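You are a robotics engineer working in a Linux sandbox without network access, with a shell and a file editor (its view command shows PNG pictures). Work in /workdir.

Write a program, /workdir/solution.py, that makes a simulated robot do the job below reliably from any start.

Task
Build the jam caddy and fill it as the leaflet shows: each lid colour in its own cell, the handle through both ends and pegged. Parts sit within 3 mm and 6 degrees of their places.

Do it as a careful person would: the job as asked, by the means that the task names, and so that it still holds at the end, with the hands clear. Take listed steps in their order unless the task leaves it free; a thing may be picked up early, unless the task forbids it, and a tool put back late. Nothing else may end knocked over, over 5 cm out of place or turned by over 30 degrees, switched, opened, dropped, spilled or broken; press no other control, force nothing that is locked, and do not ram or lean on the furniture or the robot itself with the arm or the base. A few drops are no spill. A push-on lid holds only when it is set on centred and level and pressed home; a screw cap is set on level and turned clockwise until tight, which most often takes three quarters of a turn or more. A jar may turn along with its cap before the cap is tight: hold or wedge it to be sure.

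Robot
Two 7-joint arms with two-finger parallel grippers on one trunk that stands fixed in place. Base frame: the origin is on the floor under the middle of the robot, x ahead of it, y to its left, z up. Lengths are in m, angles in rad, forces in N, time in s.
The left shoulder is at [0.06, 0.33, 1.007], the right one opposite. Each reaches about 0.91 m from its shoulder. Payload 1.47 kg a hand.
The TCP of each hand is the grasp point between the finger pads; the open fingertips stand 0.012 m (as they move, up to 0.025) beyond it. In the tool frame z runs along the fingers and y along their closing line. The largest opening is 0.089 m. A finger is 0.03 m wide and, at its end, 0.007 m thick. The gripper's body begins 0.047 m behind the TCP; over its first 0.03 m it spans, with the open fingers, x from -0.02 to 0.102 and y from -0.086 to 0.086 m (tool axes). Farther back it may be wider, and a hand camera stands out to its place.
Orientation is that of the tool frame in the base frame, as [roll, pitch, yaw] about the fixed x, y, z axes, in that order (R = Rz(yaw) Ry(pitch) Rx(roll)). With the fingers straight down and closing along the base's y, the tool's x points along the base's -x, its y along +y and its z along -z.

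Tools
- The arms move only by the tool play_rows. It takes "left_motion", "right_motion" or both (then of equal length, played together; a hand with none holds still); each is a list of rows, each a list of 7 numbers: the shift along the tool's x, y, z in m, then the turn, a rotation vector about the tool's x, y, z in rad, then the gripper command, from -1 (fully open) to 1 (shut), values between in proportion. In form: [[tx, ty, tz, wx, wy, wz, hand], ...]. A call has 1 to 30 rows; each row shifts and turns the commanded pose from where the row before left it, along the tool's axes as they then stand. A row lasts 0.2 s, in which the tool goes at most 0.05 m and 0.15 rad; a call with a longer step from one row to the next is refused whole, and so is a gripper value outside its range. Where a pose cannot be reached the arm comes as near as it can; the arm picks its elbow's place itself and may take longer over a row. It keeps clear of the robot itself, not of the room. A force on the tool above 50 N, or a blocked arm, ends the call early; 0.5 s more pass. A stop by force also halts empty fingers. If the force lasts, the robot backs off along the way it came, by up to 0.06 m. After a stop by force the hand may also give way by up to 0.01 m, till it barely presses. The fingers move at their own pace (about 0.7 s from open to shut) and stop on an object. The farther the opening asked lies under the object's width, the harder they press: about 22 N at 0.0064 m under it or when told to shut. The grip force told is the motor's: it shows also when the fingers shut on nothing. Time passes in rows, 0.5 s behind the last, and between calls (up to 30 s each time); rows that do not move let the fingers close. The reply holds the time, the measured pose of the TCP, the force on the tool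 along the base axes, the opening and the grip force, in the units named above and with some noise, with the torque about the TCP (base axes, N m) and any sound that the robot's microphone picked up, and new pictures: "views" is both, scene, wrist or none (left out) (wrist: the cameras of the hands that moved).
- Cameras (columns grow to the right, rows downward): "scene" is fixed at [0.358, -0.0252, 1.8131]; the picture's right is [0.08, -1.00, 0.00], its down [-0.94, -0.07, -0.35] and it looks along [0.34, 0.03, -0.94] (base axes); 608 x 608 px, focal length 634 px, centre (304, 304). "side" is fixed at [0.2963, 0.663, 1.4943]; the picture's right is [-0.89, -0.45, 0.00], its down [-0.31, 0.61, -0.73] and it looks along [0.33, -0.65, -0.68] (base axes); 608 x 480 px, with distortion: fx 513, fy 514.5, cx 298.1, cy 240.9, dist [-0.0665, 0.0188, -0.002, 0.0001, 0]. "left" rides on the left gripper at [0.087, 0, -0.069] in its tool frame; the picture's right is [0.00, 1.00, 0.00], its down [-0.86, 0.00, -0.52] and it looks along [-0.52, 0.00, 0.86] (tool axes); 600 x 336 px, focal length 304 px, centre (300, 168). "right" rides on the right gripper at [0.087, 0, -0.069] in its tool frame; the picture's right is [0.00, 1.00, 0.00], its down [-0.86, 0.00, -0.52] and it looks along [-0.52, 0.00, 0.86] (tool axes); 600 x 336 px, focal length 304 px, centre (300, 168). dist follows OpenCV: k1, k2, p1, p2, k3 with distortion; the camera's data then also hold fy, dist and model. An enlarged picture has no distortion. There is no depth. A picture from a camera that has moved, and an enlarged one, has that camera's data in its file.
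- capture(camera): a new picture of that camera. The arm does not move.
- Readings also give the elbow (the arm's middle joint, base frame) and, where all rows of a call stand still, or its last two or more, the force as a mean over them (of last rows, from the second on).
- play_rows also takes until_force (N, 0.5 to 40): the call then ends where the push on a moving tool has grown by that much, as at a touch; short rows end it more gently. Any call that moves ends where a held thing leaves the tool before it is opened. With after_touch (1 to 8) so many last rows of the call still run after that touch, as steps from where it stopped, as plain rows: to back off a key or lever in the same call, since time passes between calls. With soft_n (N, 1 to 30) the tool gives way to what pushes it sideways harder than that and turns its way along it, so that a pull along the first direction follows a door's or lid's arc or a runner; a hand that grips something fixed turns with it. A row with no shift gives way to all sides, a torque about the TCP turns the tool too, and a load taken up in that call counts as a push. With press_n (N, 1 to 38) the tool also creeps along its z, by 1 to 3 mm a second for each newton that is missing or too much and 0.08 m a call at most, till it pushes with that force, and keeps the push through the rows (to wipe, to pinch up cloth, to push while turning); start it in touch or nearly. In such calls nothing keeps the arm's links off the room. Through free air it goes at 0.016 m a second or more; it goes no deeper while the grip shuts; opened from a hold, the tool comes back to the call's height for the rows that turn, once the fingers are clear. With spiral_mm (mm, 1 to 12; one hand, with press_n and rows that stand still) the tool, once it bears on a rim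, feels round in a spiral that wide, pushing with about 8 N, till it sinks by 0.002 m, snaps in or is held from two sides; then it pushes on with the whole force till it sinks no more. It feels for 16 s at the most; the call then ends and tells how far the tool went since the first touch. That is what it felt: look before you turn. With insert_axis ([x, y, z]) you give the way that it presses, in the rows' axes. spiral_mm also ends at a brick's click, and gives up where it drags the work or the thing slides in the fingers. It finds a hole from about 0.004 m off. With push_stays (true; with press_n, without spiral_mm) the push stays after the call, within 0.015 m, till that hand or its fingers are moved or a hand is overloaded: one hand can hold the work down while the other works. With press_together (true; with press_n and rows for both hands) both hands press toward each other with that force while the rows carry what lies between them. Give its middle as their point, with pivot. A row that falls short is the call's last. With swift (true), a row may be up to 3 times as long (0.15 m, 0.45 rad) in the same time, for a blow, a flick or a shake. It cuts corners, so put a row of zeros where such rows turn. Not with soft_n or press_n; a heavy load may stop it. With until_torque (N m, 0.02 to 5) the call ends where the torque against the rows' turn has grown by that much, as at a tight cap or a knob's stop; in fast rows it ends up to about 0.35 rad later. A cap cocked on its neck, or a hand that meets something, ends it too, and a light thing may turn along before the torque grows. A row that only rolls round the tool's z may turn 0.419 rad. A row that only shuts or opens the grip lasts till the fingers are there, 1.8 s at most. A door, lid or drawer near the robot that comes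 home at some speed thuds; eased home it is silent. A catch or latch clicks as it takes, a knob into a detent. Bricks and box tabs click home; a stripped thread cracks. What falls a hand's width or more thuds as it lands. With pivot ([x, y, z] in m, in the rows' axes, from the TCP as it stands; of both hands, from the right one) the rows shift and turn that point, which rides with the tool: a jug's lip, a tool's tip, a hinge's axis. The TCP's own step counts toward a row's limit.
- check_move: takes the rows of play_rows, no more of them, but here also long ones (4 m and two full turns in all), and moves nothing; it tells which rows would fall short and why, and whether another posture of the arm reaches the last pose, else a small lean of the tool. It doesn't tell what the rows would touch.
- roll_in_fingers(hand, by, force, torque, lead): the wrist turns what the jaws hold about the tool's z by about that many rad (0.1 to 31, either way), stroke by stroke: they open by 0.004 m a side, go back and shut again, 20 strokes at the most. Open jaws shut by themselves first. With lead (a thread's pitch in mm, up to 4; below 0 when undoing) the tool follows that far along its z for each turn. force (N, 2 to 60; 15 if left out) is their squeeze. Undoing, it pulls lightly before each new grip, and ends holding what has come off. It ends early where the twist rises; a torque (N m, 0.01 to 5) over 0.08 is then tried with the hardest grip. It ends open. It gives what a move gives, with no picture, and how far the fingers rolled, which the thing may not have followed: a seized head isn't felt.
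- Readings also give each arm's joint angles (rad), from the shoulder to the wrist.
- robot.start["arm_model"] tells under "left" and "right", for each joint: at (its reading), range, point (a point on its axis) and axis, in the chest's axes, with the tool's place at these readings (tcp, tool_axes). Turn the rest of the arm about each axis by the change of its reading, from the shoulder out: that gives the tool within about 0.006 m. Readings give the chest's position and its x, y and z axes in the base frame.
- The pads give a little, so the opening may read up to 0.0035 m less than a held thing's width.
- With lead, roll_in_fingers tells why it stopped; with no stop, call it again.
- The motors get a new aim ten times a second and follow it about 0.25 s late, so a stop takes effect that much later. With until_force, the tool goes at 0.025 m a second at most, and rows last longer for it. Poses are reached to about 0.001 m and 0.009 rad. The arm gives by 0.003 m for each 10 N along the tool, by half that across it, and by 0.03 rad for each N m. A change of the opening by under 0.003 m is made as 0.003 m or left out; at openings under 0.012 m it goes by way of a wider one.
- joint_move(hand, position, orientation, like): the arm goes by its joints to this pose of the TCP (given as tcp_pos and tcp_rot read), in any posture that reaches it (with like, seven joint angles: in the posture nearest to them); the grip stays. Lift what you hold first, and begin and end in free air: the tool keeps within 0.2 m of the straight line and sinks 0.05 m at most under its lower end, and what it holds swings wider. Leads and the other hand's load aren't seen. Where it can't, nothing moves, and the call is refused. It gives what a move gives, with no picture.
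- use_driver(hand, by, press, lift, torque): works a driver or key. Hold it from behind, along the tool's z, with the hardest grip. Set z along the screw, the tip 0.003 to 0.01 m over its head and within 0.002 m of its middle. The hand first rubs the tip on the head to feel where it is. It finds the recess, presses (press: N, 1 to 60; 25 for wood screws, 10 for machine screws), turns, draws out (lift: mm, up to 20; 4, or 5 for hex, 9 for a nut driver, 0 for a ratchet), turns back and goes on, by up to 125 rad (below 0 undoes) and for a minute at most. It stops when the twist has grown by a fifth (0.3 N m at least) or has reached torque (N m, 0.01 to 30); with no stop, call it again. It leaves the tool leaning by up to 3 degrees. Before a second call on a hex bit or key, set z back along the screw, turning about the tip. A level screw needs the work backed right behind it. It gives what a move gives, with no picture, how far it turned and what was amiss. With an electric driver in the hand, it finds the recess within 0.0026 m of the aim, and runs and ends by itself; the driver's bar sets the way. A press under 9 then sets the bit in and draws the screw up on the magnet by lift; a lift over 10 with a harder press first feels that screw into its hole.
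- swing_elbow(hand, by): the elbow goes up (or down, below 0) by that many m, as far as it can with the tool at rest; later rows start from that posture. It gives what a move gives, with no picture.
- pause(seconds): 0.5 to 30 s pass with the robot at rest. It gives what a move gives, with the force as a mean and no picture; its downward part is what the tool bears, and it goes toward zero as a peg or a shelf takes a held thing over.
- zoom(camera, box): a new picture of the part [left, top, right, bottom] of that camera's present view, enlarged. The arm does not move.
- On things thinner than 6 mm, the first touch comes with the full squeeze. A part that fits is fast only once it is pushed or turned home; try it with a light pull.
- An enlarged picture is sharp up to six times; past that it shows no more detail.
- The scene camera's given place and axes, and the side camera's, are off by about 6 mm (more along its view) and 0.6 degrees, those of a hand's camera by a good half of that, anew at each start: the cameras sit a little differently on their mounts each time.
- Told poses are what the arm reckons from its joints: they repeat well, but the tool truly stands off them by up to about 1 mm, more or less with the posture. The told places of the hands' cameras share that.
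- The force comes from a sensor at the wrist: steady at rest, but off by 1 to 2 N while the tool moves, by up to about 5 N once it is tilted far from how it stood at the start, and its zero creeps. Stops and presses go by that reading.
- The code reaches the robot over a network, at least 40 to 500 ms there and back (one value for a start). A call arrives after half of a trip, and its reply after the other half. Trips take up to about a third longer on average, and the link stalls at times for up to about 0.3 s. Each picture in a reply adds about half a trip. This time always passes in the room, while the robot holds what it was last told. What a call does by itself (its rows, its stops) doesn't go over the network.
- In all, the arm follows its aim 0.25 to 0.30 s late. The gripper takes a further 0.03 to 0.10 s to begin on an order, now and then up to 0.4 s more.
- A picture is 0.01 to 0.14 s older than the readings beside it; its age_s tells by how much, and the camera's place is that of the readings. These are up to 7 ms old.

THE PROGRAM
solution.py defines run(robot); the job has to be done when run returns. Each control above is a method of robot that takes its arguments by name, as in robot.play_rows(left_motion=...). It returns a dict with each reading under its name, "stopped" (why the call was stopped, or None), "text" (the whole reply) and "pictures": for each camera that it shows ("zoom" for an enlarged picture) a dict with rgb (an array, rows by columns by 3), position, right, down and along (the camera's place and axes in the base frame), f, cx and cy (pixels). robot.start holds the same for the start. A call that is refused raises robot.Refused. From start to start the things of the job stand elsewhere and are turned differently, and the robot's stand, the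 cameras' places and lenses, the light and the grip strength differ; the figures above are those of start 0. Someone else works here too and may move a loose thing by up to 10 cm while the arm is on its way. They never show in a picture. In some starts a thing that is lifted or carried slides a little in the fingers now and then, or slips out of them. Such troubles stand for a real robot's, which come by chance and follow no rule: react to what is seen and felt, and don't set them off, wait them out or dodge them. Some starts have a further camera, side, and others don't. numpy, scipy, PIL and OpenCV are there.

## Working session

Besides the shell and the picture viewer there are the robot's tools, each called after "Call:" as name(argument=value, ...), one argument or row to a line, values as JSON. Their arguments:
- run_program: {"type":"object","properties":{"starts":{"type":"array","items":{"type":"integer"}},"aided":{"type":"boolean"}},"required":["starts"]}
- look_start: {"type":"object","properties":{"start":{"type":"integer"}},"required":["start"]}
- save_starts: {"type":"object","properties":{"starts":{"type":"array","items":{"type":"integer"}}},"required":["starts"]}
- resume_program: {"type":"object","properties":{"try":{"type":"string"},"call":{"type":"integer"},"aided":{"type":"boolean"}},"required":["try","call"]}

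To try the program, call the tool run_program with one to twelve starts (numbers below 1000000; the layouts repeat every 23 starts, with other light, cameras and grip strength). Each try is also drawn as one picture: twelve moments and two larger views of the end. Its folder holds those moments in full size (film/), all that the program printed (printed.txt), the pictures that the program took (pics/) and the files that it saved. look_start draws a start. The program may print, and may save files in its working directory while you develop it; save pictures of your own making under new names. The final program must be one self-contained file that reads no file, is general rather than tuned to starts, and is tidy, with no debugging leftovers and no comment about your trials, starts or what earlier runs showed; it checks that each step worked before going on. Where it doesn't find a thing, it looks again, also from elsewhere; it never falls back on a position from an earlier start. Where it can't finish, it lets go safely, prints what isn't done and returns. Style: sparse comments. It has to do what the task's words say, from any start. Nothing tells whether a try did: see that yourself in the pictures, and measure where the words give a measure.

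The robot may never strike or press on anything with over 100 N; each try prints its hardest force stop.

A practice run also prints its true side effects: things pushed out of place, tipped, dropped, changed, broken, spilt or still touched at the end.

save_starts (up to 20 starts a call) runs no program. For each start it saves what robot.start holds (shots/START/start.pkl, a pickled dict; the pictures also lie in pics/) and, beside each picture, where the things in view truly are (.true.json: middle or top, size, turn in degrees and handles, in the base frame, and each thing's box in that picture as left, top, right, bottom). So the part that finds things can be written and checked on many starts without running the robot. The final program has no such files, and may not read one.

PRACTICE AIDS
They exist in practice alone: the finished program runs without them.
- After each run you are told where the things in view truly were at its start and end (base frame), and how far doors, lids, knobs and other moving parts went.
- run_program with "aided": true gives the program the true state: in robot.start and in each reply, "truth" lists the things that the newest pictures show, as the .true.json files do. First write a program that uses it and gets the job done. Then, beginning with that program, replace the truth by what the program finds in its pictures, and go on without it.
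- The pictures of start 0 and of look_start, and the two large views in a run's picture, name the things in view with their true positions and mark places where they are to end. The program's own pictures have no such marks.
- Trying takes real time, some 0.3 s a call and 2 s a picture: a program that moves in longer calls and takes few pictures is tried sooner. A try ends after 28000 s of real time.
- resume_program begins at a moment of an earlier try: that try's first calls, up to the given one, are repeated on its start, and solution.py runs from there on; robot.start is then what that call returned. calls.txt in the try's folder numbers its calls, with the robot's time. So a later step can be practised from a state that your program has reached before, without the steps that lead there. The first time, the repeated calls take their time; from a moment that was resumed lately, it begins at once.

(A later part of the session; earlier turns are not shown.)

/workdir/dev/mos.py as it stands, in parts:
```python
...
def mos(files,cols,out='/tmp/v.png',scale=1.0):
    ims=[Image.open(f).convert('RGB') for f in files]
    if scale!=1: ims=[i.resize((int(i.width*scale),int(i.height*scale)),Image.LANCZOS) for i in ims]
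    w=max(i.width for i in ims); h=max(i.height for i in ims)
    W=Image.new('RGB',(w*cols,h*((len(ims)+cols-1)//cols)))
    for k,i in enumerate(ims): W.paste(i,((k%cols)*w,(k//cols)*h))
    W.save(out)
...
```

Call:
run_program(
  starts=[990,992,995,997,1000,1003,1006,1007,1008,1009,1010,1011],
)

```text
start 990: the program ran to its end; ended at 1029 s after 652 calls; force stops 0; side effects: none; picture: runs/045_start990/film.png
truly, at the start (base frame, m): caddy frame middle [0.743, 0.02, 0.795], turned -87.0 degrees; side slat middle [0.576, 0.311, 0.748], turned -87.0 degrees; side slat middle [0.631, 0.314, 0.748], turned -87.0 degrees; long divider middle [0.689, 0.317, 0.748], turned -87.0 degrees; short divider middle [0.744, 0.39, 0.748], turned -87.0 degrees; short divider middle [0.752, 0.245, 0.748], turned -87.0 degrees; strawberry jam jar middle [0.7, -0.278, 0.76], turned -112.0 degrees; apricot jam jar middle [0.62, -0.368, 0.76], turned -95.0 degrees; plum jam jar middle [0.695, -0.193, 0.76], turned -78.0 degrees; gooseberry jam jar middle [0.615, -0.283, 0.76], turned -111.0 degrees; blueberry jam jar middle [0.705, -0.363, 0.76], turned -94.0 degrees; lemon jam jar middle [0.61, -0.198, 0.76], turned -77.0 degrees; handle bar middle [0.779, -0.269, 0.749], turned -87.0 degrees; peg middle [0.589, 0.171, 0.752], turned -87.0 degrees; peg middle [0.659, 0.175, 0.752], turned -87.0 degrees
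truly, at the end (base frame, m): caddy frame middle [0.623, 0.003, 0.795], turned -90.0 degrees; side slat middle [0.682, 0.002, 0.756], turned -90.0 degrees; side slat middle [0.564, 0.002, 0.756], turned -90.0 degrees; long divider middle [0.623, 0.002, 0.756], turned -90.0 degrees; short divider middle [0.623, -0.025, 0.756], turned 180.0 degrees; short divider middle [0.624, 0.03, 0.756], turned -1.0 degrees; strawberry jam jar middle [0.593, 0.059, 0.768], turned -113.0 degrees; apricot jam jar middle [0.592, 0.002, 0.768], turned -52.0 degrees; plum jam jar middle [0.592, -0.053, 0.768], turned -78.0 degrees; gooseberry jam jar middle [0.654, 0.058, 0.768], turned -99.0 degrees; blueberry jam jar middle [0.654, 0.002, 0.768], turned -95.0 degrees; lemon jam jar middle [0.654, -0.053, 0.768], turned -76.0 degrees; handle bar middle [0.623, 0.002, 0.838], turned -90.0 degrees; peg middle [0.623, 0.104, 0.844], turned -102.0 degrees; peg middle [0.622, -0.099, 0.844], turned 165.0 degrees; cream work board middle [0.803, 0.023, 0.738], turned -87.0 degrees
Trying again: the long divider has slipped from the fingers.
The caddy is built and filled.

start 992: the program ran to its end; ended at 1074 s after 657 calls; force stops 0; side effects: none; picture: runs/045_start992/film.png
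truly, at the start (base frame, m): caddy frame middle [0.745, -0.028, 0.795], turned -92.0 degrees; side slat middle [0.606, 0.277, 0.748], turned -92.0 degrees; side slat middle [0.661, 0.275, 0.748], turned -92.0 degrees; long divider middle [0.719, 0.273, 0.748], turned -92.0 degrees; short divider middle [0.78, 0.341, 0.748], turned -92.0 degrees; short divider middle [0.775, 0.196, 0.748], turned -92.0 degrees; strawberry jam jar middle [0.675, -0.321, 0.76], turned -117.0 degrees; apricot jam jar middle [0.587, -0.403, 0.76], turned -100.0 degrees; plum jam jar middle [0.678, -0.236, 0.76], turned -83.0 degrees; gooseberry jam jar middle [0.59, -0.318, 0.76], turned -116.0 degrees; blueberry jam jar middle [0.672, -0.406, 0.76], turned -99.0 degrees; lemon jam jar middle [0.593, -0.233, 0.76], turned -82.0 degrees; handle bar middle [0.755, -0.319, 0.749], turned -92.0 degrees; peg middle [0.606, 0.137, 0.752], turned -92.0 degrees; peg middle [0.676, 0.134, 0.752], turned -92.0 degrees
truly, at the end (base frame, m): caddy frame middle [0.626, -0.027, 0.795], turned -90.0 degrees; side slat middle [0.685, -0.028, 0.756], turned -90.0 degrees; side slat middle [0.567, -0.028, 0.756], turned -90.0 degrees; long divider middle [0.626, -0.028, 0.756], turned -90.0 degrees; short divider middle [0.625, 0.0, 0.756], turned -179.0 degrees; short divider middle [0.625, -0.056, 0.756], turned 0.0 degrees; strawberry jam jar middle [0.596, 0.029, 0.768], turned -113.0 degrees; apricot jam jar middle [0.596, -0.027, 0.768], turned -48.0 degrees; plum jam jar middle [0.596, -0.082, 0.768], turned -80.0 degrees; gooseberry jam jar middle [0.658, 0.028, 0.768], turned -99.0 degrees; blueberry jam jar middle [0.657, -0.026, 0.768], turned 53.0 degrees; lemon jam jar middle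 [0.657, -0.082, 0.768], turned -79.0 degrees; handle bar middle [0.626, -0.027, 0.838], turned 90.0 degrees; peg middle [0.625, 0.075, 0.844], turned -104.0 degrees; peg middle [0.626, -0.129, 0.844], turned -119.0 degrees; cream work board middle [0.805, -0.03, 0.738], turned -92.0 degrees
Trying again: the orange jar has slipped from the fingers.
Trying again: the green jar has slipped from the fingers.
The caddy is built and filled.

start 995: the program ran to its end; ended at 905 s after 620 calls; force stops 0; side effects: none; picture: runs/045_start995/film.png
truly, at the start (base frame, m): caddy frame middle [0.742, 0.017, 0.795], turned -89.0 degrees; side slat middle [0.589, 0.316, 0.748], turned -89.0 degrees; side slat middle [0.644, 0.316, 0.748], turned -89.0 degrees; long divider middle [0.702, 0.317, 0.748], turned -89.0 degrees; short divider middle [0.76, 0.387, 0.748], turned -89.0 degrees; short divider middle [0.762, 0.242, 0.748], turned -89.0 degrees; strawberry jam jar middle [0.685, -0.278, 0.76], turned -114.0 degrees; apricot jam jar middle [0.601, -0.364, 0.76], turned -97.0 degrees; plum jam jar middle [0.684, -0.193, 0.76], turned -80.0 degrees; gooseberry jam jar middle [0.6, -0.279, 0.76], turned -113.0 degrees; blueberry jam jar middle [0.686, -0.363, 0.76], turned -96.0 degrees; lemon jam jar middle [0.599, -0.194, 0.76], turned -79.0 degrees; handle bar middle [0.765, -0.273, 0.749], turned -89.0 degrees; peg middle [0.595, 0.176, 0.752], turned -89.0 degrees; peg middle [0.665, 0.176, 0.752], turned -89.0 degrees
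truly, at the end (base frame, m): caddy frame middle [0.628, 0.02, 0.795], turned -90.0 degrees; side slat middle [0.687, 0.02, 0.756], turned -90.0 degrees; side slat middle [0.569, 0.02, 0.756], turned -90.0 degrees; long divider middle [0.628, 0.02, 0.756], turned -90.0 degrees; short divider middle [0.628, -0.008, 0.756], turned -180.0 degrees; short divider middle [0.628, 0.047, 0.756], turned 0.0 degrees; strawberry jam jar middle [0.599, 0.076, 0.768], turned -115.0 degrees; apricot jam jar middle [0.598, 0.021, 0.768], turned -69.0 degrees; plum jam jar middle [0.598, -0.034, 0.768], turned -82.0 degrees; gooseberry jam jar middle [0.659, 0.075, 0.768], turned -100.0 degrees; blueberry jam jar middle [0.659, 0.021, 0.768], turned 56.0 degrees; lemon jam jar middle [0.66, -0.034, 0.768], turned -81.0 degrees; handle bar middle [0.628, 0.02, 0.838], turned -91.0 degrees; peg middle [0.629, 0.121, 0.844], turned -104.0 degrees; peg middle [0.627, -0.081, 0.844], turned 165.0 degrees; cream work board middle [0.802, 0.018, 0.738], turned -89.0 degrees
The caddy is built and filled.

start 997: the program ran to its end; ended at 1012 s after 654 calls; force stops 0; side effects: none; picture: runs/045_start997/film.png
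truly, at the start (base frame, m): caddy frame middle [0.732, -0.077, 0.795], turned -93.0 degrees; side slat middle [0.601, 0.232, 0.748], turned -93.0 degrees; side slat middle [0.656, 0.228, 0.748], turned -93.0 degrees; long divider middle [0.714, 0.225, 0.748], turned -93.0 degrees; short divider middle [0.777, 0.291, 0.748], turned -93.0 degrees; short divider middle [0.768, 0.146, 0.748], turned -93.0 degrees; strawberry jam jar middle [0.655, -0.368, 0.76], turned -118.0 degrees; apricot jam jar middle [0.565, -0.447, 0.76], turned -101.0 degrees; plum jam jar middle [0.66, -0.283, 0.76], turned -84.0 degrees; gooseberry jam jar middle [0.57, -0.363, 0.76], turned -117.0 degrees; blueberry jam jar middle [0.65, -0.453, 0.76], turned -100.0 degrees; lemon jam jar middle [0.575, -0.278, 0.76], turned -83.0 degrees; handle bar middle [0.735, -0.368, 0.749], turned -93.0 degrees; peg middle [0.597, 0.092, 0.752], turned -93.0 degrees; peg middle [0.667, 0.087, 0.752], turned -93.0 degrees
truly, at the end (base frame, m): caddy frame middle [0.612, -0.066, 0.795], turned -90.0 degrees; side slat middle [0.672, -0.067, 0.756], turned -90.0 degrees; side slat middle [0.554, -0.066, 0.756], turned -90.0 degrees; long divider middle [0.613, -0.066, 0.756], turned -90.0 degrees; short divider middle [0.614, -0.038, 0.756], turned 180.0 degrees; short divider middle [0.612, -0.094, 0.756], turned 0.0 degrees; strawberry jam jar middle [0.582, -0.011, 0.768], turned -115.0 degrees; apricot jam jar middle [0.582, -0.066, 0.768], turned -68.0 degrees; plum jam jar middle [0.581, -0.121, 0.768], turned -81.0 degrees; gooseberry jam jar middle [0.644, -0.011, 0.768], turned -100.0 degrees; blueberry jam jar middle [0.644, -0.066, 0.768], turned 66.0 degrees; lemon jam jar middle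 [0.643, -0.122, 0.768], turned -111.0 degrees; handle bar middle [0.612, -0.065, 0.838], turned 90.0 degrees; peg middle [0.613, 0.037, 0.844], turned -105.0 degrees; peg middle [0.613, -0.167, 0.844], turned -105.0 degrees; cream work board middle [0.792, -0.081, 0.738], turned -93.0 degrees
Trying again: the handle has slipped from the fingers.
The caddy is built and filled.

start 1000: the program ran to its end; ended at 845 s after 404 calls; force stops 0; side effects: jc slat1 on the floor; picture: runs/045_start1000/film.png
truly, at the start (base frame, m): caddy frame middle [0.721, -0.025, 0.795], turned -92.0 degrees; side slat middle [0.583, 0.281, 0.748], turned -92.0 degrees; side slat middle [0.638, 0.278, 0.748], turned -92.0 degrees; long divider middle [0.696, 0.276, 0.748], turned -92.0 degrees; short divider middle [0.757, 0.344, 0.748], turned -92.0 degrees; short divider middle [0.752, 0.199, 0.748], turned -92.0 degrees; strawberry jam jar middle [0.65, -0.317, 0.76], turned -117.0 degrees; apricot jam jar middle [0.562, -0.399, 0.76], turned -100.0 degrees; plum jam jar middle [0.653, -0.233, 0.76], turned -83.0 degrees; gooseberry jam jar middle [0.565, -0.314, 0.76], turned -116.0 degrees; blueberry jam jar middle [0.646, -0.402, 0.76], turned -99.0 degrees; lemon jam jar middle [0.568, -0.229, 0.76], turned -82.0 degrees; handle bar middle [0.73, -0.316, 0.749], turned -92.0 degrees; peg middle [0.582, 0.141, 0.752], turned -92.0 degrees; peg middle [0.652, 0.138, 0.752], turned -92.0 degrees; cream work board middle [0.781, -0.027, 0.738], turned -92.0 degrees
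truly, at the end (base frame, m): caddy frame middle [0.587, -0.014, 0.795], turned -90.0 degrees; side slat middle [0.444, 0.372, 0.007], turned 97.0 degrees; side slat middle [0.639, 0.278, 0.748], turned -92.0 degrees; long divider middle [0.697, 0.276, 0.748], turned -92.0 degrees; short divider middle [0.759, 0.344, 0.748], turned -92.0 degrees; short divider middle [0.753, 0.199, 0.748], turned -92.0 degrees; strawberry jam jar middle [0.65, -0.318, 0.76], turned -117.0 degrees; apricot jam jar middle [0.562, -0.399, 0.76], turned -100.0 degrees; plum jam jar middle [0.653, -0.233, 0.76], turned -83.0 degrees; gooseberry jam jar middle [0.565, -0.314, 0.76], turned -116.0 degrees; blueberry jam jar middle [0.647, -0.403, 0.76], turned -99.0 degrees; lemon jam jar middle [0.568, -0.229, 0.76], turned -82.0 degrees; handle bar middle [0.73, -0.316, 0.749], turned -92.0 degrees; peg middle [0.583, 0.14, 0.752], turned -92.0 degrees; peg middle [0.653, 0.138, 0.752], turned -92.0 degrees; cream work board middle [0.782, -0.028, 0.738], turned -92.0 degrees
Trying again: the slat has slipped from the fingers.
Trying again: the slat is not the right way up.
Trying again: the slat is not to be found.
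Trying again: the slat is not to be found.
Trying again: the slat is not to be found.
Trying again: the slat is not to be found.
Trying again: the slat is not to be found.
Not done, because the slat is not to be found. Still to be set in: slat, slat, long divider, short divider, short divider, purple jar, orange jar, red jar, yellow jar, blue jar, green jar, handle, peg, peg.

start 1003: the program ran to its end; ended at 983 s after 653 calls; force stops 0; side effects: none; picture: runs/045_start1003/film.png
truly, at the start (base frame, m): caddy frame middle [0.738, -0.065, 0.795], turned -87.0 degrees; side slat middle [0.572, 0.227, 0.748], turned -87.0 degrees; side slat middle [0.627, 0.23, 0.748], turned -87.0 degrees; long divider middle [0.685, 0.233, 0.748], turned -87.0 degrees; short divider middle [0.74, 0.306, 0.748], turned -87.0 degrees; short divider middle [0.748, 0.161, 0.748], turned -87.0 degrees; strawberry jam jar middle [0.695, -0.362, 0.76], turned -112.0 degrees; apricot jam jar middle [0.615, -0.452, 0.76], turned -95.0 degrees; plum jam jar middle [0.69, -0.278, 0.76], turned -78.0 degrees; gooseberry jam jar middle [0.61, -0.367, 0.76], turned -111.0 degrees; blueberry jam jar middle [0.699, -0.447, 0.76], turned -94.0 degrees; lemon jam jar middle [0.605, -0.282, 0.76], turned -77.0 degrees; handle bar middle [0.774, -0.353, 0.749], turned -87.0 degrees; peg middle [0.585, 0.087, 0.752], turned -87.0 degrees; peg middle [0.654, 0.091, 0.752], turned -87.0 degrees
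truly, at the end (base frame, m): caddy frame middle [0.614, -0.056, 0.795], turned -90.0 degrees; side slat middle [0.674, -0.056, 0.756], turned -90.0 degrees; side slat middle [0.555, -0.057, 0.756], turned -90.0 degrees; long divider middle [0.614, -0.056, 0.756], turned -90.0 degrees; short divider middle [0.614, -0.085, 0.756], turned 0.0 degrees; short divider middle [0.614, -0.029, 0.756], turned 0.0 degrees; strawberry jam jar middle [0.584, 0.0, 0.768], turned -113.0 degrees; apricot jam jar middle [0.585, -0.055, 0.768], turned -53.0 degrees; plum jam jar middle [0.585, -0.111, 0.768], turned -81.0 degrees; gooseberry jam jar middle [0.645, 0.0, 0.768], turned -83.0 degrees; blueberry jam jar middle [0.646, -0.056, 0.768], turned -98.0 degrees; lemon jam jar middle [0.647, -0.111, 0.768], turned -80.0 degrees; handle bar middle [0.614, -0.056, 0.838], turned 91.0 degrees; peg middle [0.614, 0.046, 0.844], turned -88.0 degrees; peg middle [0.615, -0.158, 0.844], turned -104.0 degrees; cream work board middle [0.798, -0.061, 0.738], turned -87.0 degrees
Trying again: the frame does not match its pictures.
The caddy is built and filled.

start 1006: the program ran to its end; ended at 870 s after 573 calls; force stops 0; side effects: none; picture: runs/045_start1006/film.png
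truly, at the start (base frame, m): caddy frame middle [0.713, -0.066, 0.795], turned -91.0 degrees; side slat middle [0.567, 0.237, 0.748], turned -91.0 degrees; side slat middle [0.622, 0.236, 0.748], turned -91.0 degrees; long divider middle [0.68, 0.235, 0.748], turned -91.0 degrees; short divider middle [0.74, 0.304, 0.748], turned -91.0 degrees; short divider middle [0.738, 0.159, 0.748], turned -91.0 degrees; strawberry jam jar middle [0.648, -0.36, 0.76], turned -116.0 degrees; apricot jam jar middle [0.562, -0.443, 0.76], turned -99.0 degrees; plum jam jar middle [0.649, -0.275, 0.76], turned -82.0 degrees; gooseberry jam jar middle [0.563, -0.358, 0.76], turned -115.0 degrees; blueberry jam jar middle [0.647, -0.445, 0.76], turned -98.0 degrees; lemon jam jar middle [0.564, -0.273, 0.76], turned -81.0 degrees; handle bar middle [0.728, -0.356, 0.749], turned -91.0 degrees; peg middle [0.57, 0.097, 0.752], turned -91.0 degrees; peg middle [0.64, 0.095, 0.752], turned -91.0 degrees; cream work board middle [0.773, -0.067, 0.738], turned -91.0 degrees
truly, at the end (base frame, m): caddy frame middle [0.602, -0.057, 0.795], turned -90.0 degrees; side slat middle [0.661, -0.057, 0.756], turned -90.0 degrees; side slat middle [0.543, -0.057, 0.756], turned -90.0 degrees; long divider middle [0.602, -0.058, 0.756], turned -90.0 degrees; short divider middle [0.603, -0.029, 0.756], turned -1.0 degrees; short divider middle [0.602, -0.086, 0.756], turned 0.0 degrees; strawberry jam jar middle [0.573, -0.001, 0.768], turned -117.0 degrees; apricot jam jar middle [0.573, -0.057, 0.768], turned -71.0 degrees; plum jam jar middle [0.571, -0.112, 0.768], turned -84.0 degrees; gooseberry jam jar middle [0.634, -0.002, 0.768], turned -70.0 degrees; blueberry jam jar middle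 [0.633, -0.057, 0.768], turned -97.0 degrees; lemon jam jar middle [0.634, -0.112, 0.768], turned -80.0 degrees; handle bar middle [0.602, -0.058, 0.838], turned 89.0 degrees; peg middle [0.603, 0.044, 0.844], turned -91.0 degrees; peg middle [0.6, -0.159, 0.844], turned -104.0 degrees; cream work board middle [0.773, -0.067, 0.738], turned -91.0 degrees
The caddy is built and filled.

start 1007: the program ran to its end; ended at 937 s after 600 calls; force stops 0; side effects: none; picture: runs/045_start1007/film.png
truly, at the start (base frame, m): caddy frame middle [0.739, 0.028, 0.795], turned -92.0 degrees; side slat middle [0.597, 0.332, 0.748], turned -92.0 degrees; side slat middle [0.652, 0.331, 0.748], turned -92.0 degrees; long divider middle [0.71, 0.329, 0.748], turned -92.0 degrees; short divider middle [0.771, 0.398, 0.748], turned -92.0 degrees; short divider middle [0.767, 0.253, 0.748], turned -92.0 degrees; strawberry jam jar middle [0.671, -0.265, 0.76], turned -117.0 degrees; apricot jam jar middle [0.583, -0.347, 0.76], turned -100.0 degrees; plum jam jar middle [0.673, -0.18, 0.76], turned -83.0 degrees; gooseberry jam jar middle [0.586, -0.262, 0.76], turned -116.0 degrees; blueberry jam jar middle [0.668, -0.35, 0.76], turned -99.0 degrees; lemon jam jar middle [0.588, -0.178, 0.76], turned -82.0 degrees; handle bar middle [0.751, -0.262, 0.749], turned -92.0 degrees; peg middle [0.598, 0.192, 0.752], turned -92.0 degrees; peg middle [0.668, 0.19, 0.752], turned -92.0 degrees
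truly, at the end (base frame, m): caddy frame middle [0.616, 0.038, 0.795], turned -90.0 degrees; side slat middle [0.675, 0.038, 0.756], turned -90.0 degrees; side slat middle [0.557, 0.037, 0.756], turned -90.0 degrees; long divider middle [0.616, 0.038, 0.756], turned -90.0 degrees; short divider middle [0.615, 0.065, 0.756], turned -180.0 degrees; short divider middle [0.616, 0.009, 0.756], turned 1.0 degrees; strawberry jam jar middle [0.585, 0.094, 0.768], turned -114.0 degrees; apricot jam jar middle [0.586, 0.039, 0.768], turned -59.0 degrees; plum jam jar middle [0.585, -0.018, 0.768], turned -81.0 degrees; gooseberry jam jar middle [0.647, 0.095, 0.768], turned -99.0 degrees; blueberry jam jar middle [0.647, 0.039, 0.768], turned 52.0 degrees; lemon jam jar middle [0.648, -0.017, 0.768], turned -80.0 degrees; handle bar middle [0.616, 0.036, 0.838], turned -89.0 degrees; peg middle [0.615, 0.138, 0.844], turned -104.0 degrees; peg middle [0.618, -0.065, 0.844], turned 179.0 degrees; cream work board middle [0.799, 0.027, 0.738], turned -92.0 degrees
The caddy is built and filled.

start 1008: the program ran to its end; ended at 633 s after 311 calls; force stops 0; side effects: none; picture: runs/045_start1008/film.png
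truly, at the start (base frame, m): caddy frame middle [0.74, 0.039, 0.795], turned -91.0 degrees; side slat middle [0.595, 0.341, 0.748], turned -91.0 degrees; side slat middle [0.65, 0.34, 0.748], turned -91.0 degrees; long divider middle [0.708, 0.339, 0.748], turned -91.0 degrees; short divider middle [0.768, 0.408, 0.748], turned -91.0 degrees; short divider middle [0.766, 0.263, 0.748], turned -91.0 degrees; strawberry jam jar middle [0.675, -0.255, 0.76], turned -116.0 degrees; apricot jam jar middle [0.589, -0.339, 0.76], turned -99.0 degrees; plum jam jar middle [0.677, -0.17, 0.76], turned -82.0 degrees; gooseberry jam jar middle [0.59, -0.254, 0.76], turned -115.0 degrees; blueberry jam jar middle [0.674, -0.34, 0.76], turned -98.0 degrees; lemon jam jar middle [0.592, -0.169, 0.76], turned -81.0 degrees; handle bar middle [0.755, -0.252, 0.749], turned -91.0 degrees; peg middle [0.598, 0.201, 0.752], turned -91.0 degrees; peg middle [0.668, 0.2, 0.752], turned -91.0 degrees
truly, at the end (base frame, m): caddy frame middle [0.625, 0.03, 0.795], turned -90.0 degrees; side slat middle [0.684, 0.03, 0.756], turned -90.0 degrees; side slat middle [0.566, 0.03, 0.756], turned -90.0 degrees; long divider middle [0.625, 0.029, 0.756], turned -90.0 degrees; short divider middle [0.804, 0.406, 0.734], turned -90.0 degrees; short divider middle [0.625, 0.001, 0.756], turned 0.0 degrees; strawberry jam jar middle [0.675, -0.255, 0.76], turned -116.0 degrees; apricot jam jar middle [0.589, -0.339, 0.76], turned -99.0 degrees; plum jam jar middle [0.677, -0.17, 0.76], turned -82.0 degrees; gooseberry jam jar middle [0.59, -0.254, 0.76], turned -115.0 degrees; blueberry jam jar middle [0.674, -0.34, 0.76], turned -98.0 degrees; lemon jam jar middle [0.592, -0.169, 0.76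], turned -81.0 degrees; handle bar middle [0.755, -0.252, 0.749], turned -91.0 degrees; peg middle [0.598, 0.201, 0.752], turned -91.0 degrees; peg middle [0.668, 0.2, 0.752], turned -91.0 degrees; cream work board middle [0.8, 0.038, 0.738], turned -91.0 degrees
Trying again: the short divider has slipped from the fingers.
Trying again: the fingers do not get hold of the short divider.
Trying again: there is no way to take the short divider.
Trying again: there is no way to take the short divider.
Trying again: there is no way to take the short divider.
Trying again: there is no way to take the short divider.
Trying again: there is no way to take the short divider.
Not done, because there is no way to take the short divider. Still to be set in: short divider, purple jar, orange jar, red jar, yellow jar, blue jar, green jar, handle, peg, peg.

start 1009: the program ran to its end; ended at 922 s after 608 calls; force stops 0; side effects: none; picture: runs/045_start1009/film.png
truly, at the start (base frame, m): caddy frame middle [0.738, -0.014, 0.795], turned -91.0 degrees; side slat middle [0.595, 0.289, 0.748], turned -91.0 degrees; side slat middle [0.65, 0.288, 0.748], turned -91.0 degrees; long divider middle [0.708, 0.286, 0.748], turned -91.0 degrees; short divider middle [0.768, 0.355, 0.748], turned -91.0 degrees; short divider middle [0.765, 0.21, 0.748], turned -91.0 degrees; strawberry jam jar middle [0.671, -0.308, 0.76], turned -116.0 degrees; apricot jam jar middle [0.584, -0.391, 0.76], turned -99.0 degrees; plum jam jar middle [0.673, -0.223, 0.76], turned -82.0 degrees; gooseberry jam jar middle [0.586, -0.306, 0.76], turned -115.0 degrees; blueberry jam jar middle [0.669, -0.393, 0.76], turned -98.0 degrees; lemon jam jar middle [0.588, -0.221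, 0.76], turned -81.0 degrees; handle bar middle [0.751, -0.305, 0.749], turned -91.0 degrees; peg middle [0.596, 0.149, 0.752], turned -91.0 degrees; peg middle [0.666, 0.147, 0.752], turned -91.0 degrees
truly, at the end (base frame, m): caddy frame middle [0.62, -0.025, 0.795], turned -90.0 degrees; side slat middle [0.679, -0.025, 0.756], turned -90.0 degrees; side slat middle [0.561, -0.026, 0.756], turned -90.0 degrees; long divider middle [0.62, -0.025, 0.756], turned -90.0 degrees; short divider middle [0.619, 0.002, 0.756], turned -180.0 degrees; short divider middle [0.619, -0.053, 0.756], turned 0.0 degrees; strawberry jam jar middle [0.589, 0.031, 0.768], turned -74.0 degrees; apricot jam jar middle [0.589, -0.025, 0.768], turned -70.0 degrees; plum jam jar middle [0.589, -0.08, 0.768], turned -82.0 degrees; gooseberry jam jar middle [0.65, 0.031, 0.768], turned -100.0 degrees; blueberry jam jar middle [0.651, -0.025, 0.768], turned 54.0 degrees; lemon jam jar middle [0.651, -0.081, 0.768], turned -80.0 degrees; handle bar middle [0.62, -0.026, 0.838], turned 90.0 degrees; peg middle [0.619, 0.076, 0.844], turned -104.0 degrees; peg middle [0.62, -0.128, 0.844], turned -120.0 degrees; cream work board middle [0.798, -0.016, 0.738], turned -91.0 degrees
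The caddy is built and filled.

start 1010: the program ran to its end; ended at 885 s after 605 calls; force stops 0; side effects: none; picture: runs/045_start1010/film.png
truly, at the start (base frame, m): caddy frame middle [0.716, -0.099, 0.795], turned -88.0 degrees; side slat middle [0.557, 0.196, 0.748], turned -88.0 degrees; side slat middle [0.612, 0.198, 0.748], turned -88.0 degrees; long divider middle [0.67, 0.2, 0.748], turned -88.0 degrees; short divider middle [0.727, 0.272, 0.748], turned -88.0 degrees; short divider middle [0.731, 0.127, 0.748], turned -88.0 degrees; strawberry jam jar middle [0.666, -0.395, 0.76], turned -113.0 degrees; apricot jam jar middle [0.584, -0.483, 0.76], turned -96.0 degrees; plum jam jar middle [0.663, -0.31, 0.76], turned -79.0 degrees; gooseberry jam jar middle [0.581, -0.398, 0.76], turned -112.0 degrees; blueberry jam jar middle [0.669, -0.48, 0.76], turned -95.0 degrees; lemon jam jar middle [0.578, -0.313, 0.76], turned -78.0 degrees; handle bar middle [0.746, -0.388, 0.749], turned -88.0 degrees; peg middle [0.566, 0.057, 0.752], turned -88.0 degrees; peg middle [0.636, 0.059, 0.752], turned -88.0 degrees
truly, at the end (base frame, m): caddy frame middle [0.596, -0.11, 0.795], turned -89.0 degrees; side slat middle [0.656, -0.11, 0.756], turned -89.0 degrees; side slat middle [0.537, -0.111, 0.756], turned -89.0 degrees; long divider middle [0.597, -0.11, 0.756], turned -89.0 degrees; short divider middle [0.597, -0.138, 0.756], turned 0.0 degrees; short divider middle [0.597, -0.083, 0.756], turned 1.0 degrees; strawberry jam jar middle [0.565, -0.055, 0.768], turned -113.0 degrees; apricot jam jar middle [0.566, -0.11, 0.768], turned -54.0 degrees; plum jam jar middle [0.567, -0.165, 0.768], turned -81.0 degrees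; gooseberry jam jar middle [0.626, -0.054, 0.768], turned -83.0 degrees; blueberry jam jar middle [0.627, -0.11, 0.768], turned 69.0 degrees; lemon jam jar middle [0.628, -0.165, 0.768], turned -95.0 degrees; handle bar middle [0.596, -0.111, 0.838], turned 91.0 degrees; peg middle [0.596, -0.009, 0.844], turned -89.0 degrees; peg middle [0.598, -0.213, 0.844], turned -104.0 degrees; cream work board middle [0.776, -0.097, 0.738], turned -88.0 degrees
The caddy is built and filled.

start 1011: the program ran to its end; ended at 883 s after 629 calls; force stops 0; side effects: none; picture: runs/045_start1011/film.png
truly, at the start (base frame, m): caddy frame middle [0.748, -0.055, 0.795], turned -92.0 degrees; side slat middle [0.607, 0.249, 0.748], turned -92.0 degrees; side slat middle [0.662, 0.248, 0.748], turned -92.0 degrees; long divider middle [0.72, 0.246, 0.748], turned -92.0 degrees; short divider middle [0.781, 0.314, 0.748], turned -92.0 degrees; short divider middle [0.777, 0.169, 0.748], turned -92.0 degrees; strawberry jam jar middle [0.678, -0.348, 0.76], turned -117.0 degrees; apricot jam jar middle [0.591, -0.43, 0.76], turned -100.0 degrees; plum jam jar middle [0.681, -0.263, 0.76], turned -83.0 degrees; gooseberry jam jar middle [0.593, -0.345, 0.76], turned -116.0 degrees; blueberry jam jar middle [0.676, -0.433, 0.76], turned -99.0 degrees; lemon jam jar middle [0.596, -0.261, 0.76], turned -82.0 degrees; handle bar middle [0.759, -0.346, 0.749], turned -92.0 degrees; peg middle [0.608, 0.109, 0.752], turned -92.0 degrees; peg middle [0.678, 0.107, 0.752], turned -92.0 degrees
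truly, at the end (base frame, m): caddy frame middle [0.629, -0.059, 0.795], turned -90.0 degrees; side slat middle [0.688, -0.059, 0.756], turned -90.0 degrees; side slat middle [0.57, -0.06, 0.756], turned -90.0 degrees; long divider middle [0.629, -0.06, 0.756], turned -90.0 degrees; short divider middle [0.629, -0.032, 0.756], turned -180.0 degrees; short divider middle [0.63, -0.088, 0.756], turned 0.0 degrees; strawberry jam jar middle [0.598, -0.003, 0.768], turned -113.0 degrees; apricot jam jar middle [0.598, -0.059, 0.768], turned -66.0 degrees; plum jam jar middle [0.599, -0.115, 0.768], turned -82.0 degrees; gooseberry jam jar middle [0.66, -0.004, 0.768], turned -100.0 degrees; blueberry jam jar middle [0.66, -0.058, 0.768], turned 54.0 degrees; lemon jam jar middle [0.661, -0.115, 0.768], turned -78.0 degrees; handle bar middle [0.629, -0.058, 0.838], turned 90.0 degrees; peg middle [0.629, 0.044, 0.844], turned -104.0 degrees; peg middle [0.628, -0.16, 0.844], turned -119.0 degrees; cream work board middle [0.808, -0.057, 0.738], turned -92.0 degrees
The caddy is built and filled.
```

View /workdir/runs/045_start1000/film.png

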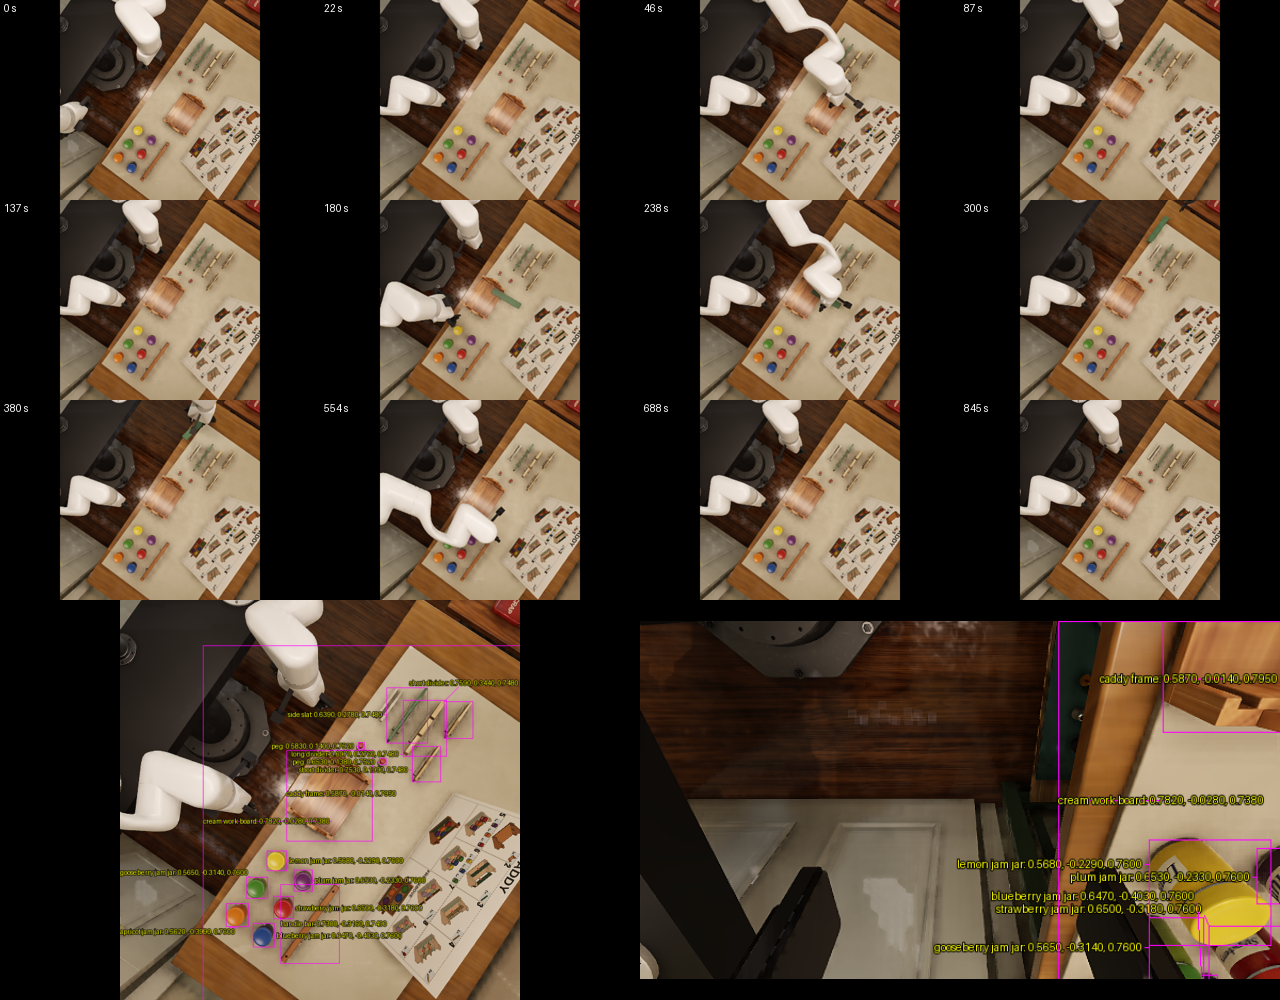

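```bash
cd /workdir && cp -r src keep/src_045 && cp solution.py keep/solution_045.py
ls runs/045_start1000 | head; sed -n '60,175p' runs/045_start1000/calls.txt | cut -c1-130
```

```text
calls.txt
film
film.png
pics
printed.txt
solution.py
60 161.5 s play_rows
61 162.1 s capture
62 164.9 s play_rows
63 166.3 s play_rows
64 168.3 s play_rows
65 170.0 s play_rows
66 174.2 s play_rows
67 175.8 s play_rows
68 177.0 s play_rows
69 180.1 s play_rows
70 181.7 s joint_move
71 183.3 s play_rows
72 184.5 s play_rows
73 189.5 s joint_move
74 190.8 s play_rows
75 191.4 s zoom
76 192.3 s zoom
77 193.1 s zoom
78 193.8 s zoom
79 195.1 s zoom
80 196.0 s zoom
81 196.8 s zoom
82 200.4 s play_rows
83 201.0 s capture
84 204.1 s play_rows
85 204.6 s capture
86 209.1 s play_rows
87 209.5 s capture
88 213.6 s play_rows
89 214.2 s capture
90 220.8 s play_rows
91 222.4 s swing_elbow
92 224.5 s joint_move
93 237.8 s play_rows
94 239.4 s play_rows
95 240.1 s capture
96 242.1 s play_rows
97 244.8 s play_rows
98 245.3 s capture
99 248.0 s play_rows
100 249.6 s play_rows
101 251.6 s play_rows
102 253.3 s play_rows
103 261.6 s play_rows
104 263.2 s play_rows
105 266.3 s play_rows
106 267.8 s play_rows
107 269.7 s play_rows
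108 271.3 s play_rows
109 272.5 s play_rows
110 277.4 s play_rows
111 284.0 s play_rows
112 286.0 s joint_move
113 287.2 s play_rows
114 288.5 s play_rows
115 289.8 s play_rows
116 290.2 s zoom
117 291.2 s zoom
118 292.0 s zoom
119 292.8 s zoom
120 294.3 s zoom
121 295.1 s zoom
122 295.8 s zoom
123 299.7 s play_rows
124 301.5 s play_rows
125 302.0 s capture
126 305.2 s play_rows
127 306.9 s play_rows
128 307.4 s capture
129 311.9 s play_rows
130 312.5 s capture
131 316.7 s play_rows
132 317.2 s capture
133 323.7 s play_rows
134 325.3 s joint_move
135 340.3 s play_rows
136 342.1 s play_rows
137 345.9 s play_rows
138 347.5 s play_rows
139 348.0 s capture
140 350.0 s play_rows
141 351.5 s play_rows
142 352.0 s capture
143 354.8 s play_rows
144 356.7 s play_rows
145 358.3 s play_rows
146 360.3 s play_rows
147 363.5 s joint_move
148 368.6 s joint_move
149 369.1 s zoom
150 369.8 s zoom
151 370.6 s zoom
152 374.5 s play_rows
153 376.2 s play_rows
154 376.7 s capture
155 379.9 s play_rows
156 380.4 s capture
157 384.9 s play_rows
158 385.5 s capture
159 389.6 s play_rows
160 390.2 s capture
161 396.7 s play_rows
162 398.2 s play_rows
163 399.8 s joint_move
164 413.6 s play_rows
165 415.4 s play_rows
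166 417.1 s play_rows
167 420.9 s play_rows
168 422.6 s play_rows
169 423.0 s capture
170 424.6 s play_rows
171 426.2 s play_rows
172 426.7 s capture
173 429.5 s play_rows
174 431.2 s play_rows
175 432.8 s play_rows
```

```bash
cd /workdir && ls runs/045_start1000/pics | grep png | tr '\n' ' ' | cut -c1-1800; echo; sed -n '176,215p' runs/045_start1000/calls.txt | awk '{printf "%s:%s ",$1,$4}'; cat dev/mos.py
```

```text
000_left.png 000_right.png 000_scene.png 000_side.png 004_scene.png 005_zoom.png 006_zoom.png 007_zoom.png 008_zoom.png 011_left.png 017_right.png 024_left.png 028_left.png 037_left.png 040_left.png 042_left.png 045_left.png 047_left.png 055_right.png 057_right.png 060_right.png 062_right.png 067_zoom.png 069_zoom.png 070_zoom.png 071_zoom.png 076_left.png 080_left.png 097_zoom.png 098_zoom.png 099_zoom.png 100_zoom.png 101_zoom.png 102_zoom.png 103_zoom.png 105_left.png 108_left.png 110_left.png 113_left.png 120_left.png 123_left.png 144_zoom.png 145_zoom.png 146_zoom.png 147_zoom.png 148_zoom.png 149_zoom.png 150_zoom.png 154_left.png 157_left.png 159_left.png 162_left.png 170_left.png 173_left.png 181_zoom.png 182_zoom.png 183_zoom.png 186_left.png 189_left.png 191_left.png 193_left.png 203_left.png 206_left.png 216_zoom.png 217_zoom.png 218_zoom.png 221_left.png 223_left.png 228_left.png 230_left.png 234_right.png 236_right.png 241_right.png 243_right.png 251_zoom.png 252_zoom.png 253_zoom.png 254_zoom.png 255_zoom.png 256_zoom.png 257_zoom.png 260_left.png 262_left.png 266_left.png 268_left.png 273_right.png 276_right.png 280_right.png 282_right.png 289_zoom.png 290_zoom.png 291_zoom.png 292_zoom.png 293_zoom.png 294_zoom.png 295_zoom.png 299_left.png 301_left.png 305_left.png 307_left.png 311_right.png 313_right.png 318_right.png 320_right.png 328_zoom.png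 329_zoom.png 330_zoom.png 331_zoom.png 332_zoom.png 333_zoom.png 334_zoom.png 337_left.png 340_left.png 345_left.png 347_left.png 351_right.png 353_right.png 359_right.png 361_right.png 369_zoom.png 370_zoom.png 371_zoom.png 372_zoom.png 373_zoom.png 374_zoom.png 375_zoom.png 377_left.png 379_left.png 386_left.png 388_left.png 393_right.png 395_right.png 399_right.png 401_right.png 410_zoom.png 411_zoom.png 412_

176:play_rows 177:play_rows 178:joint_move 179:joint_move 180:joint_move 181:zoom 182:zoom 183:zoom 184:play_rows 185:play_rows 186:capture 187:play_rows 188:capture 189:play_rows 190:joint_move 191:play_rows 192:capture 193:play_rows 194:capture 195:play_rows 196:joint_move 197:play_rows 198:capture 199:play_rows 200:capture 201:play_rows 202:joint_move 203:play_rows 204:capture 205:play_rows 206:capture 207:play_rows 208:play_rows 209:joint_move 210:play_rows 211:play_rows 212:play_rows 213:play_rows 214:zoom 215:zoom import sys
from PIL import Image
def mos(files,cols,out='/tmp/v.png',scale=1.0):
    ims=[Image.open(f).convert('RGB') for f in files]
    if scale!=1: ims=[i.resize((int(i.width*scale),int(i.height*scale)),Image.LANCZOS) for i in ims]
    w=max(i.width for i in ims); h=max(i.height for i in ims)
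    W=Image.new('RGB',(w*cols,h*((len(ims)+cols-1)//cols)))
    for k,i in enumerate(ims): W.paste(i,((k%cols)*w,(k//cols)*h))
    W.save(out)
if __name__=='__main__':
    d=sys.argv[1]; mos([f'{d}/{n}.png' for n in sys.argv[3:]],int(sys.argv[2]))
```

```bash
cd /workdir && python - <<'E'
import sys; sys.path.insert(0,'dev')
from mos import mos
d='runs/045_start1000/pics/'
mos([d+n+'.png' for n in '105_left 108_left 120_left 123_left 154_left 157_left 170_left 173_left 186_left 189_left 203_left 206_left'.split()],3,scale=.72)
E
```

```text
(no output)
```

View /tmp/v.png

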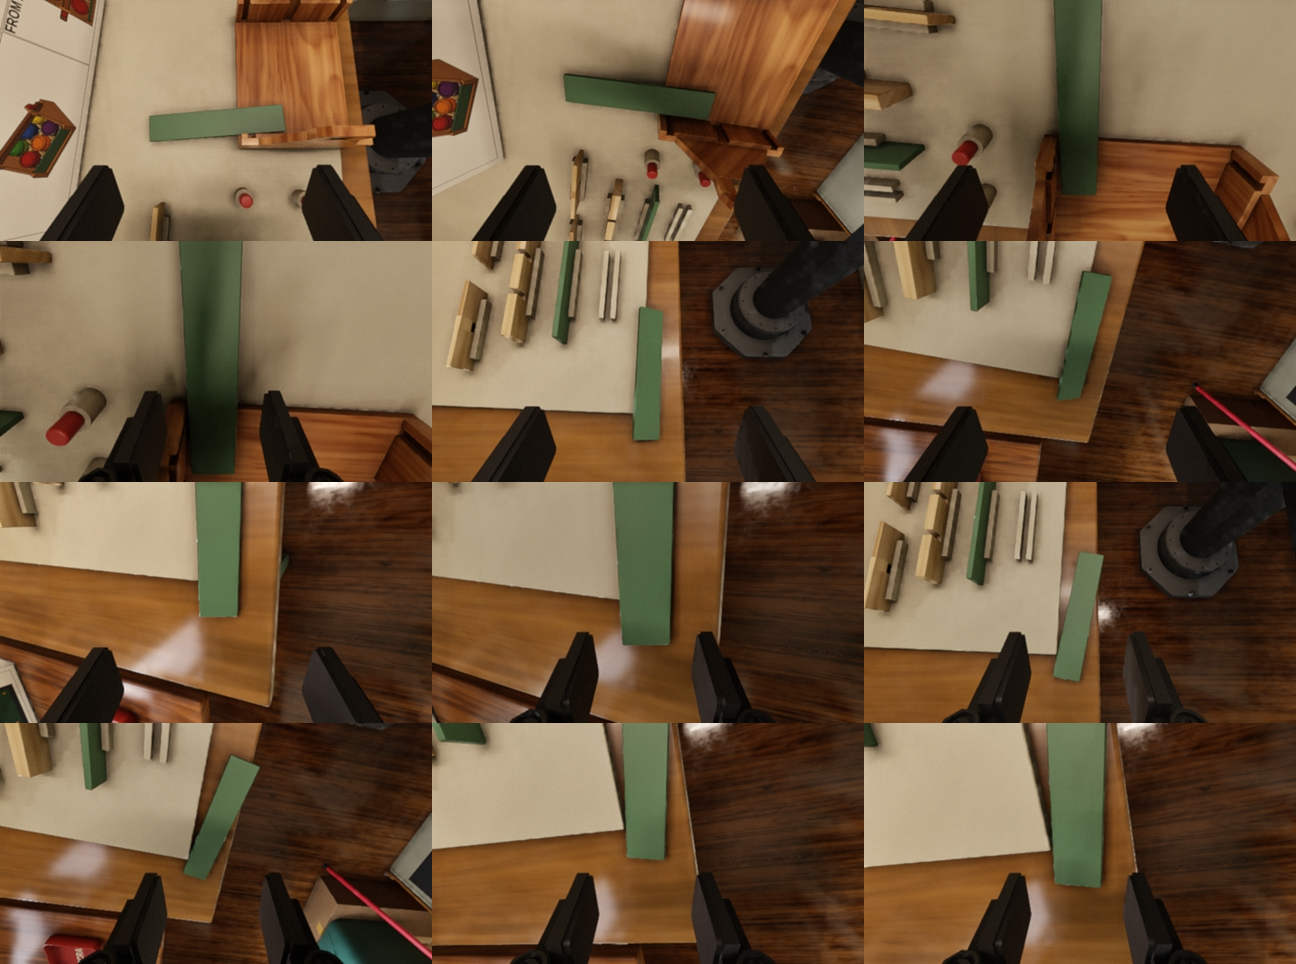

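```bash
cd /workdir && ls runs/045_start1008/pics | grep png | tr '\n' ' ' | sed 's/.png//g' | cut -c700-2000
```

```text
m 258_zoom 259_zoom 260_zoom 261_zoom 262_zoom 266_left 268_left 270_left 272_left 282_left 285_left 305_zoom 306_zoom 307_zoom 308_zoom 309_zoom 310_zoom 311_zoom 315_left 317_left 319_left 321_left 331_zoom 336_zoom 341_zoom 346_zoom 351_zoom 
```

```bash
cd /workdir && ls runs/045_start1008/pics | grep png | tr '\n' ' ' | sed 's/.png//g' | cut -c480-720; python - <<'E'
import sys; sys.path.insert(0,'dev')
from mos import mos
d='runs/045_start1008/pics/'
mos([d+n+'.png' for n in '266_left 268_left 270_left 272_left 282_left 285_left 315_left 317_left 319_left 321_left'.split()],3,scale=.72)
E
```

```text
_zoom 167_left 168_zoom 169_zoom 172_left 173_zoom 174_zoom 191_left 192_zoom 193_zoom 197_left 200_left 207_left 208_zoom 209_zoom 212_left 213_zoom 214_zoom 229_left 230_zoom 231_zoom 235_left 238_left 256_zoom 257_zoom 258_zoom 259_zoom 2
```

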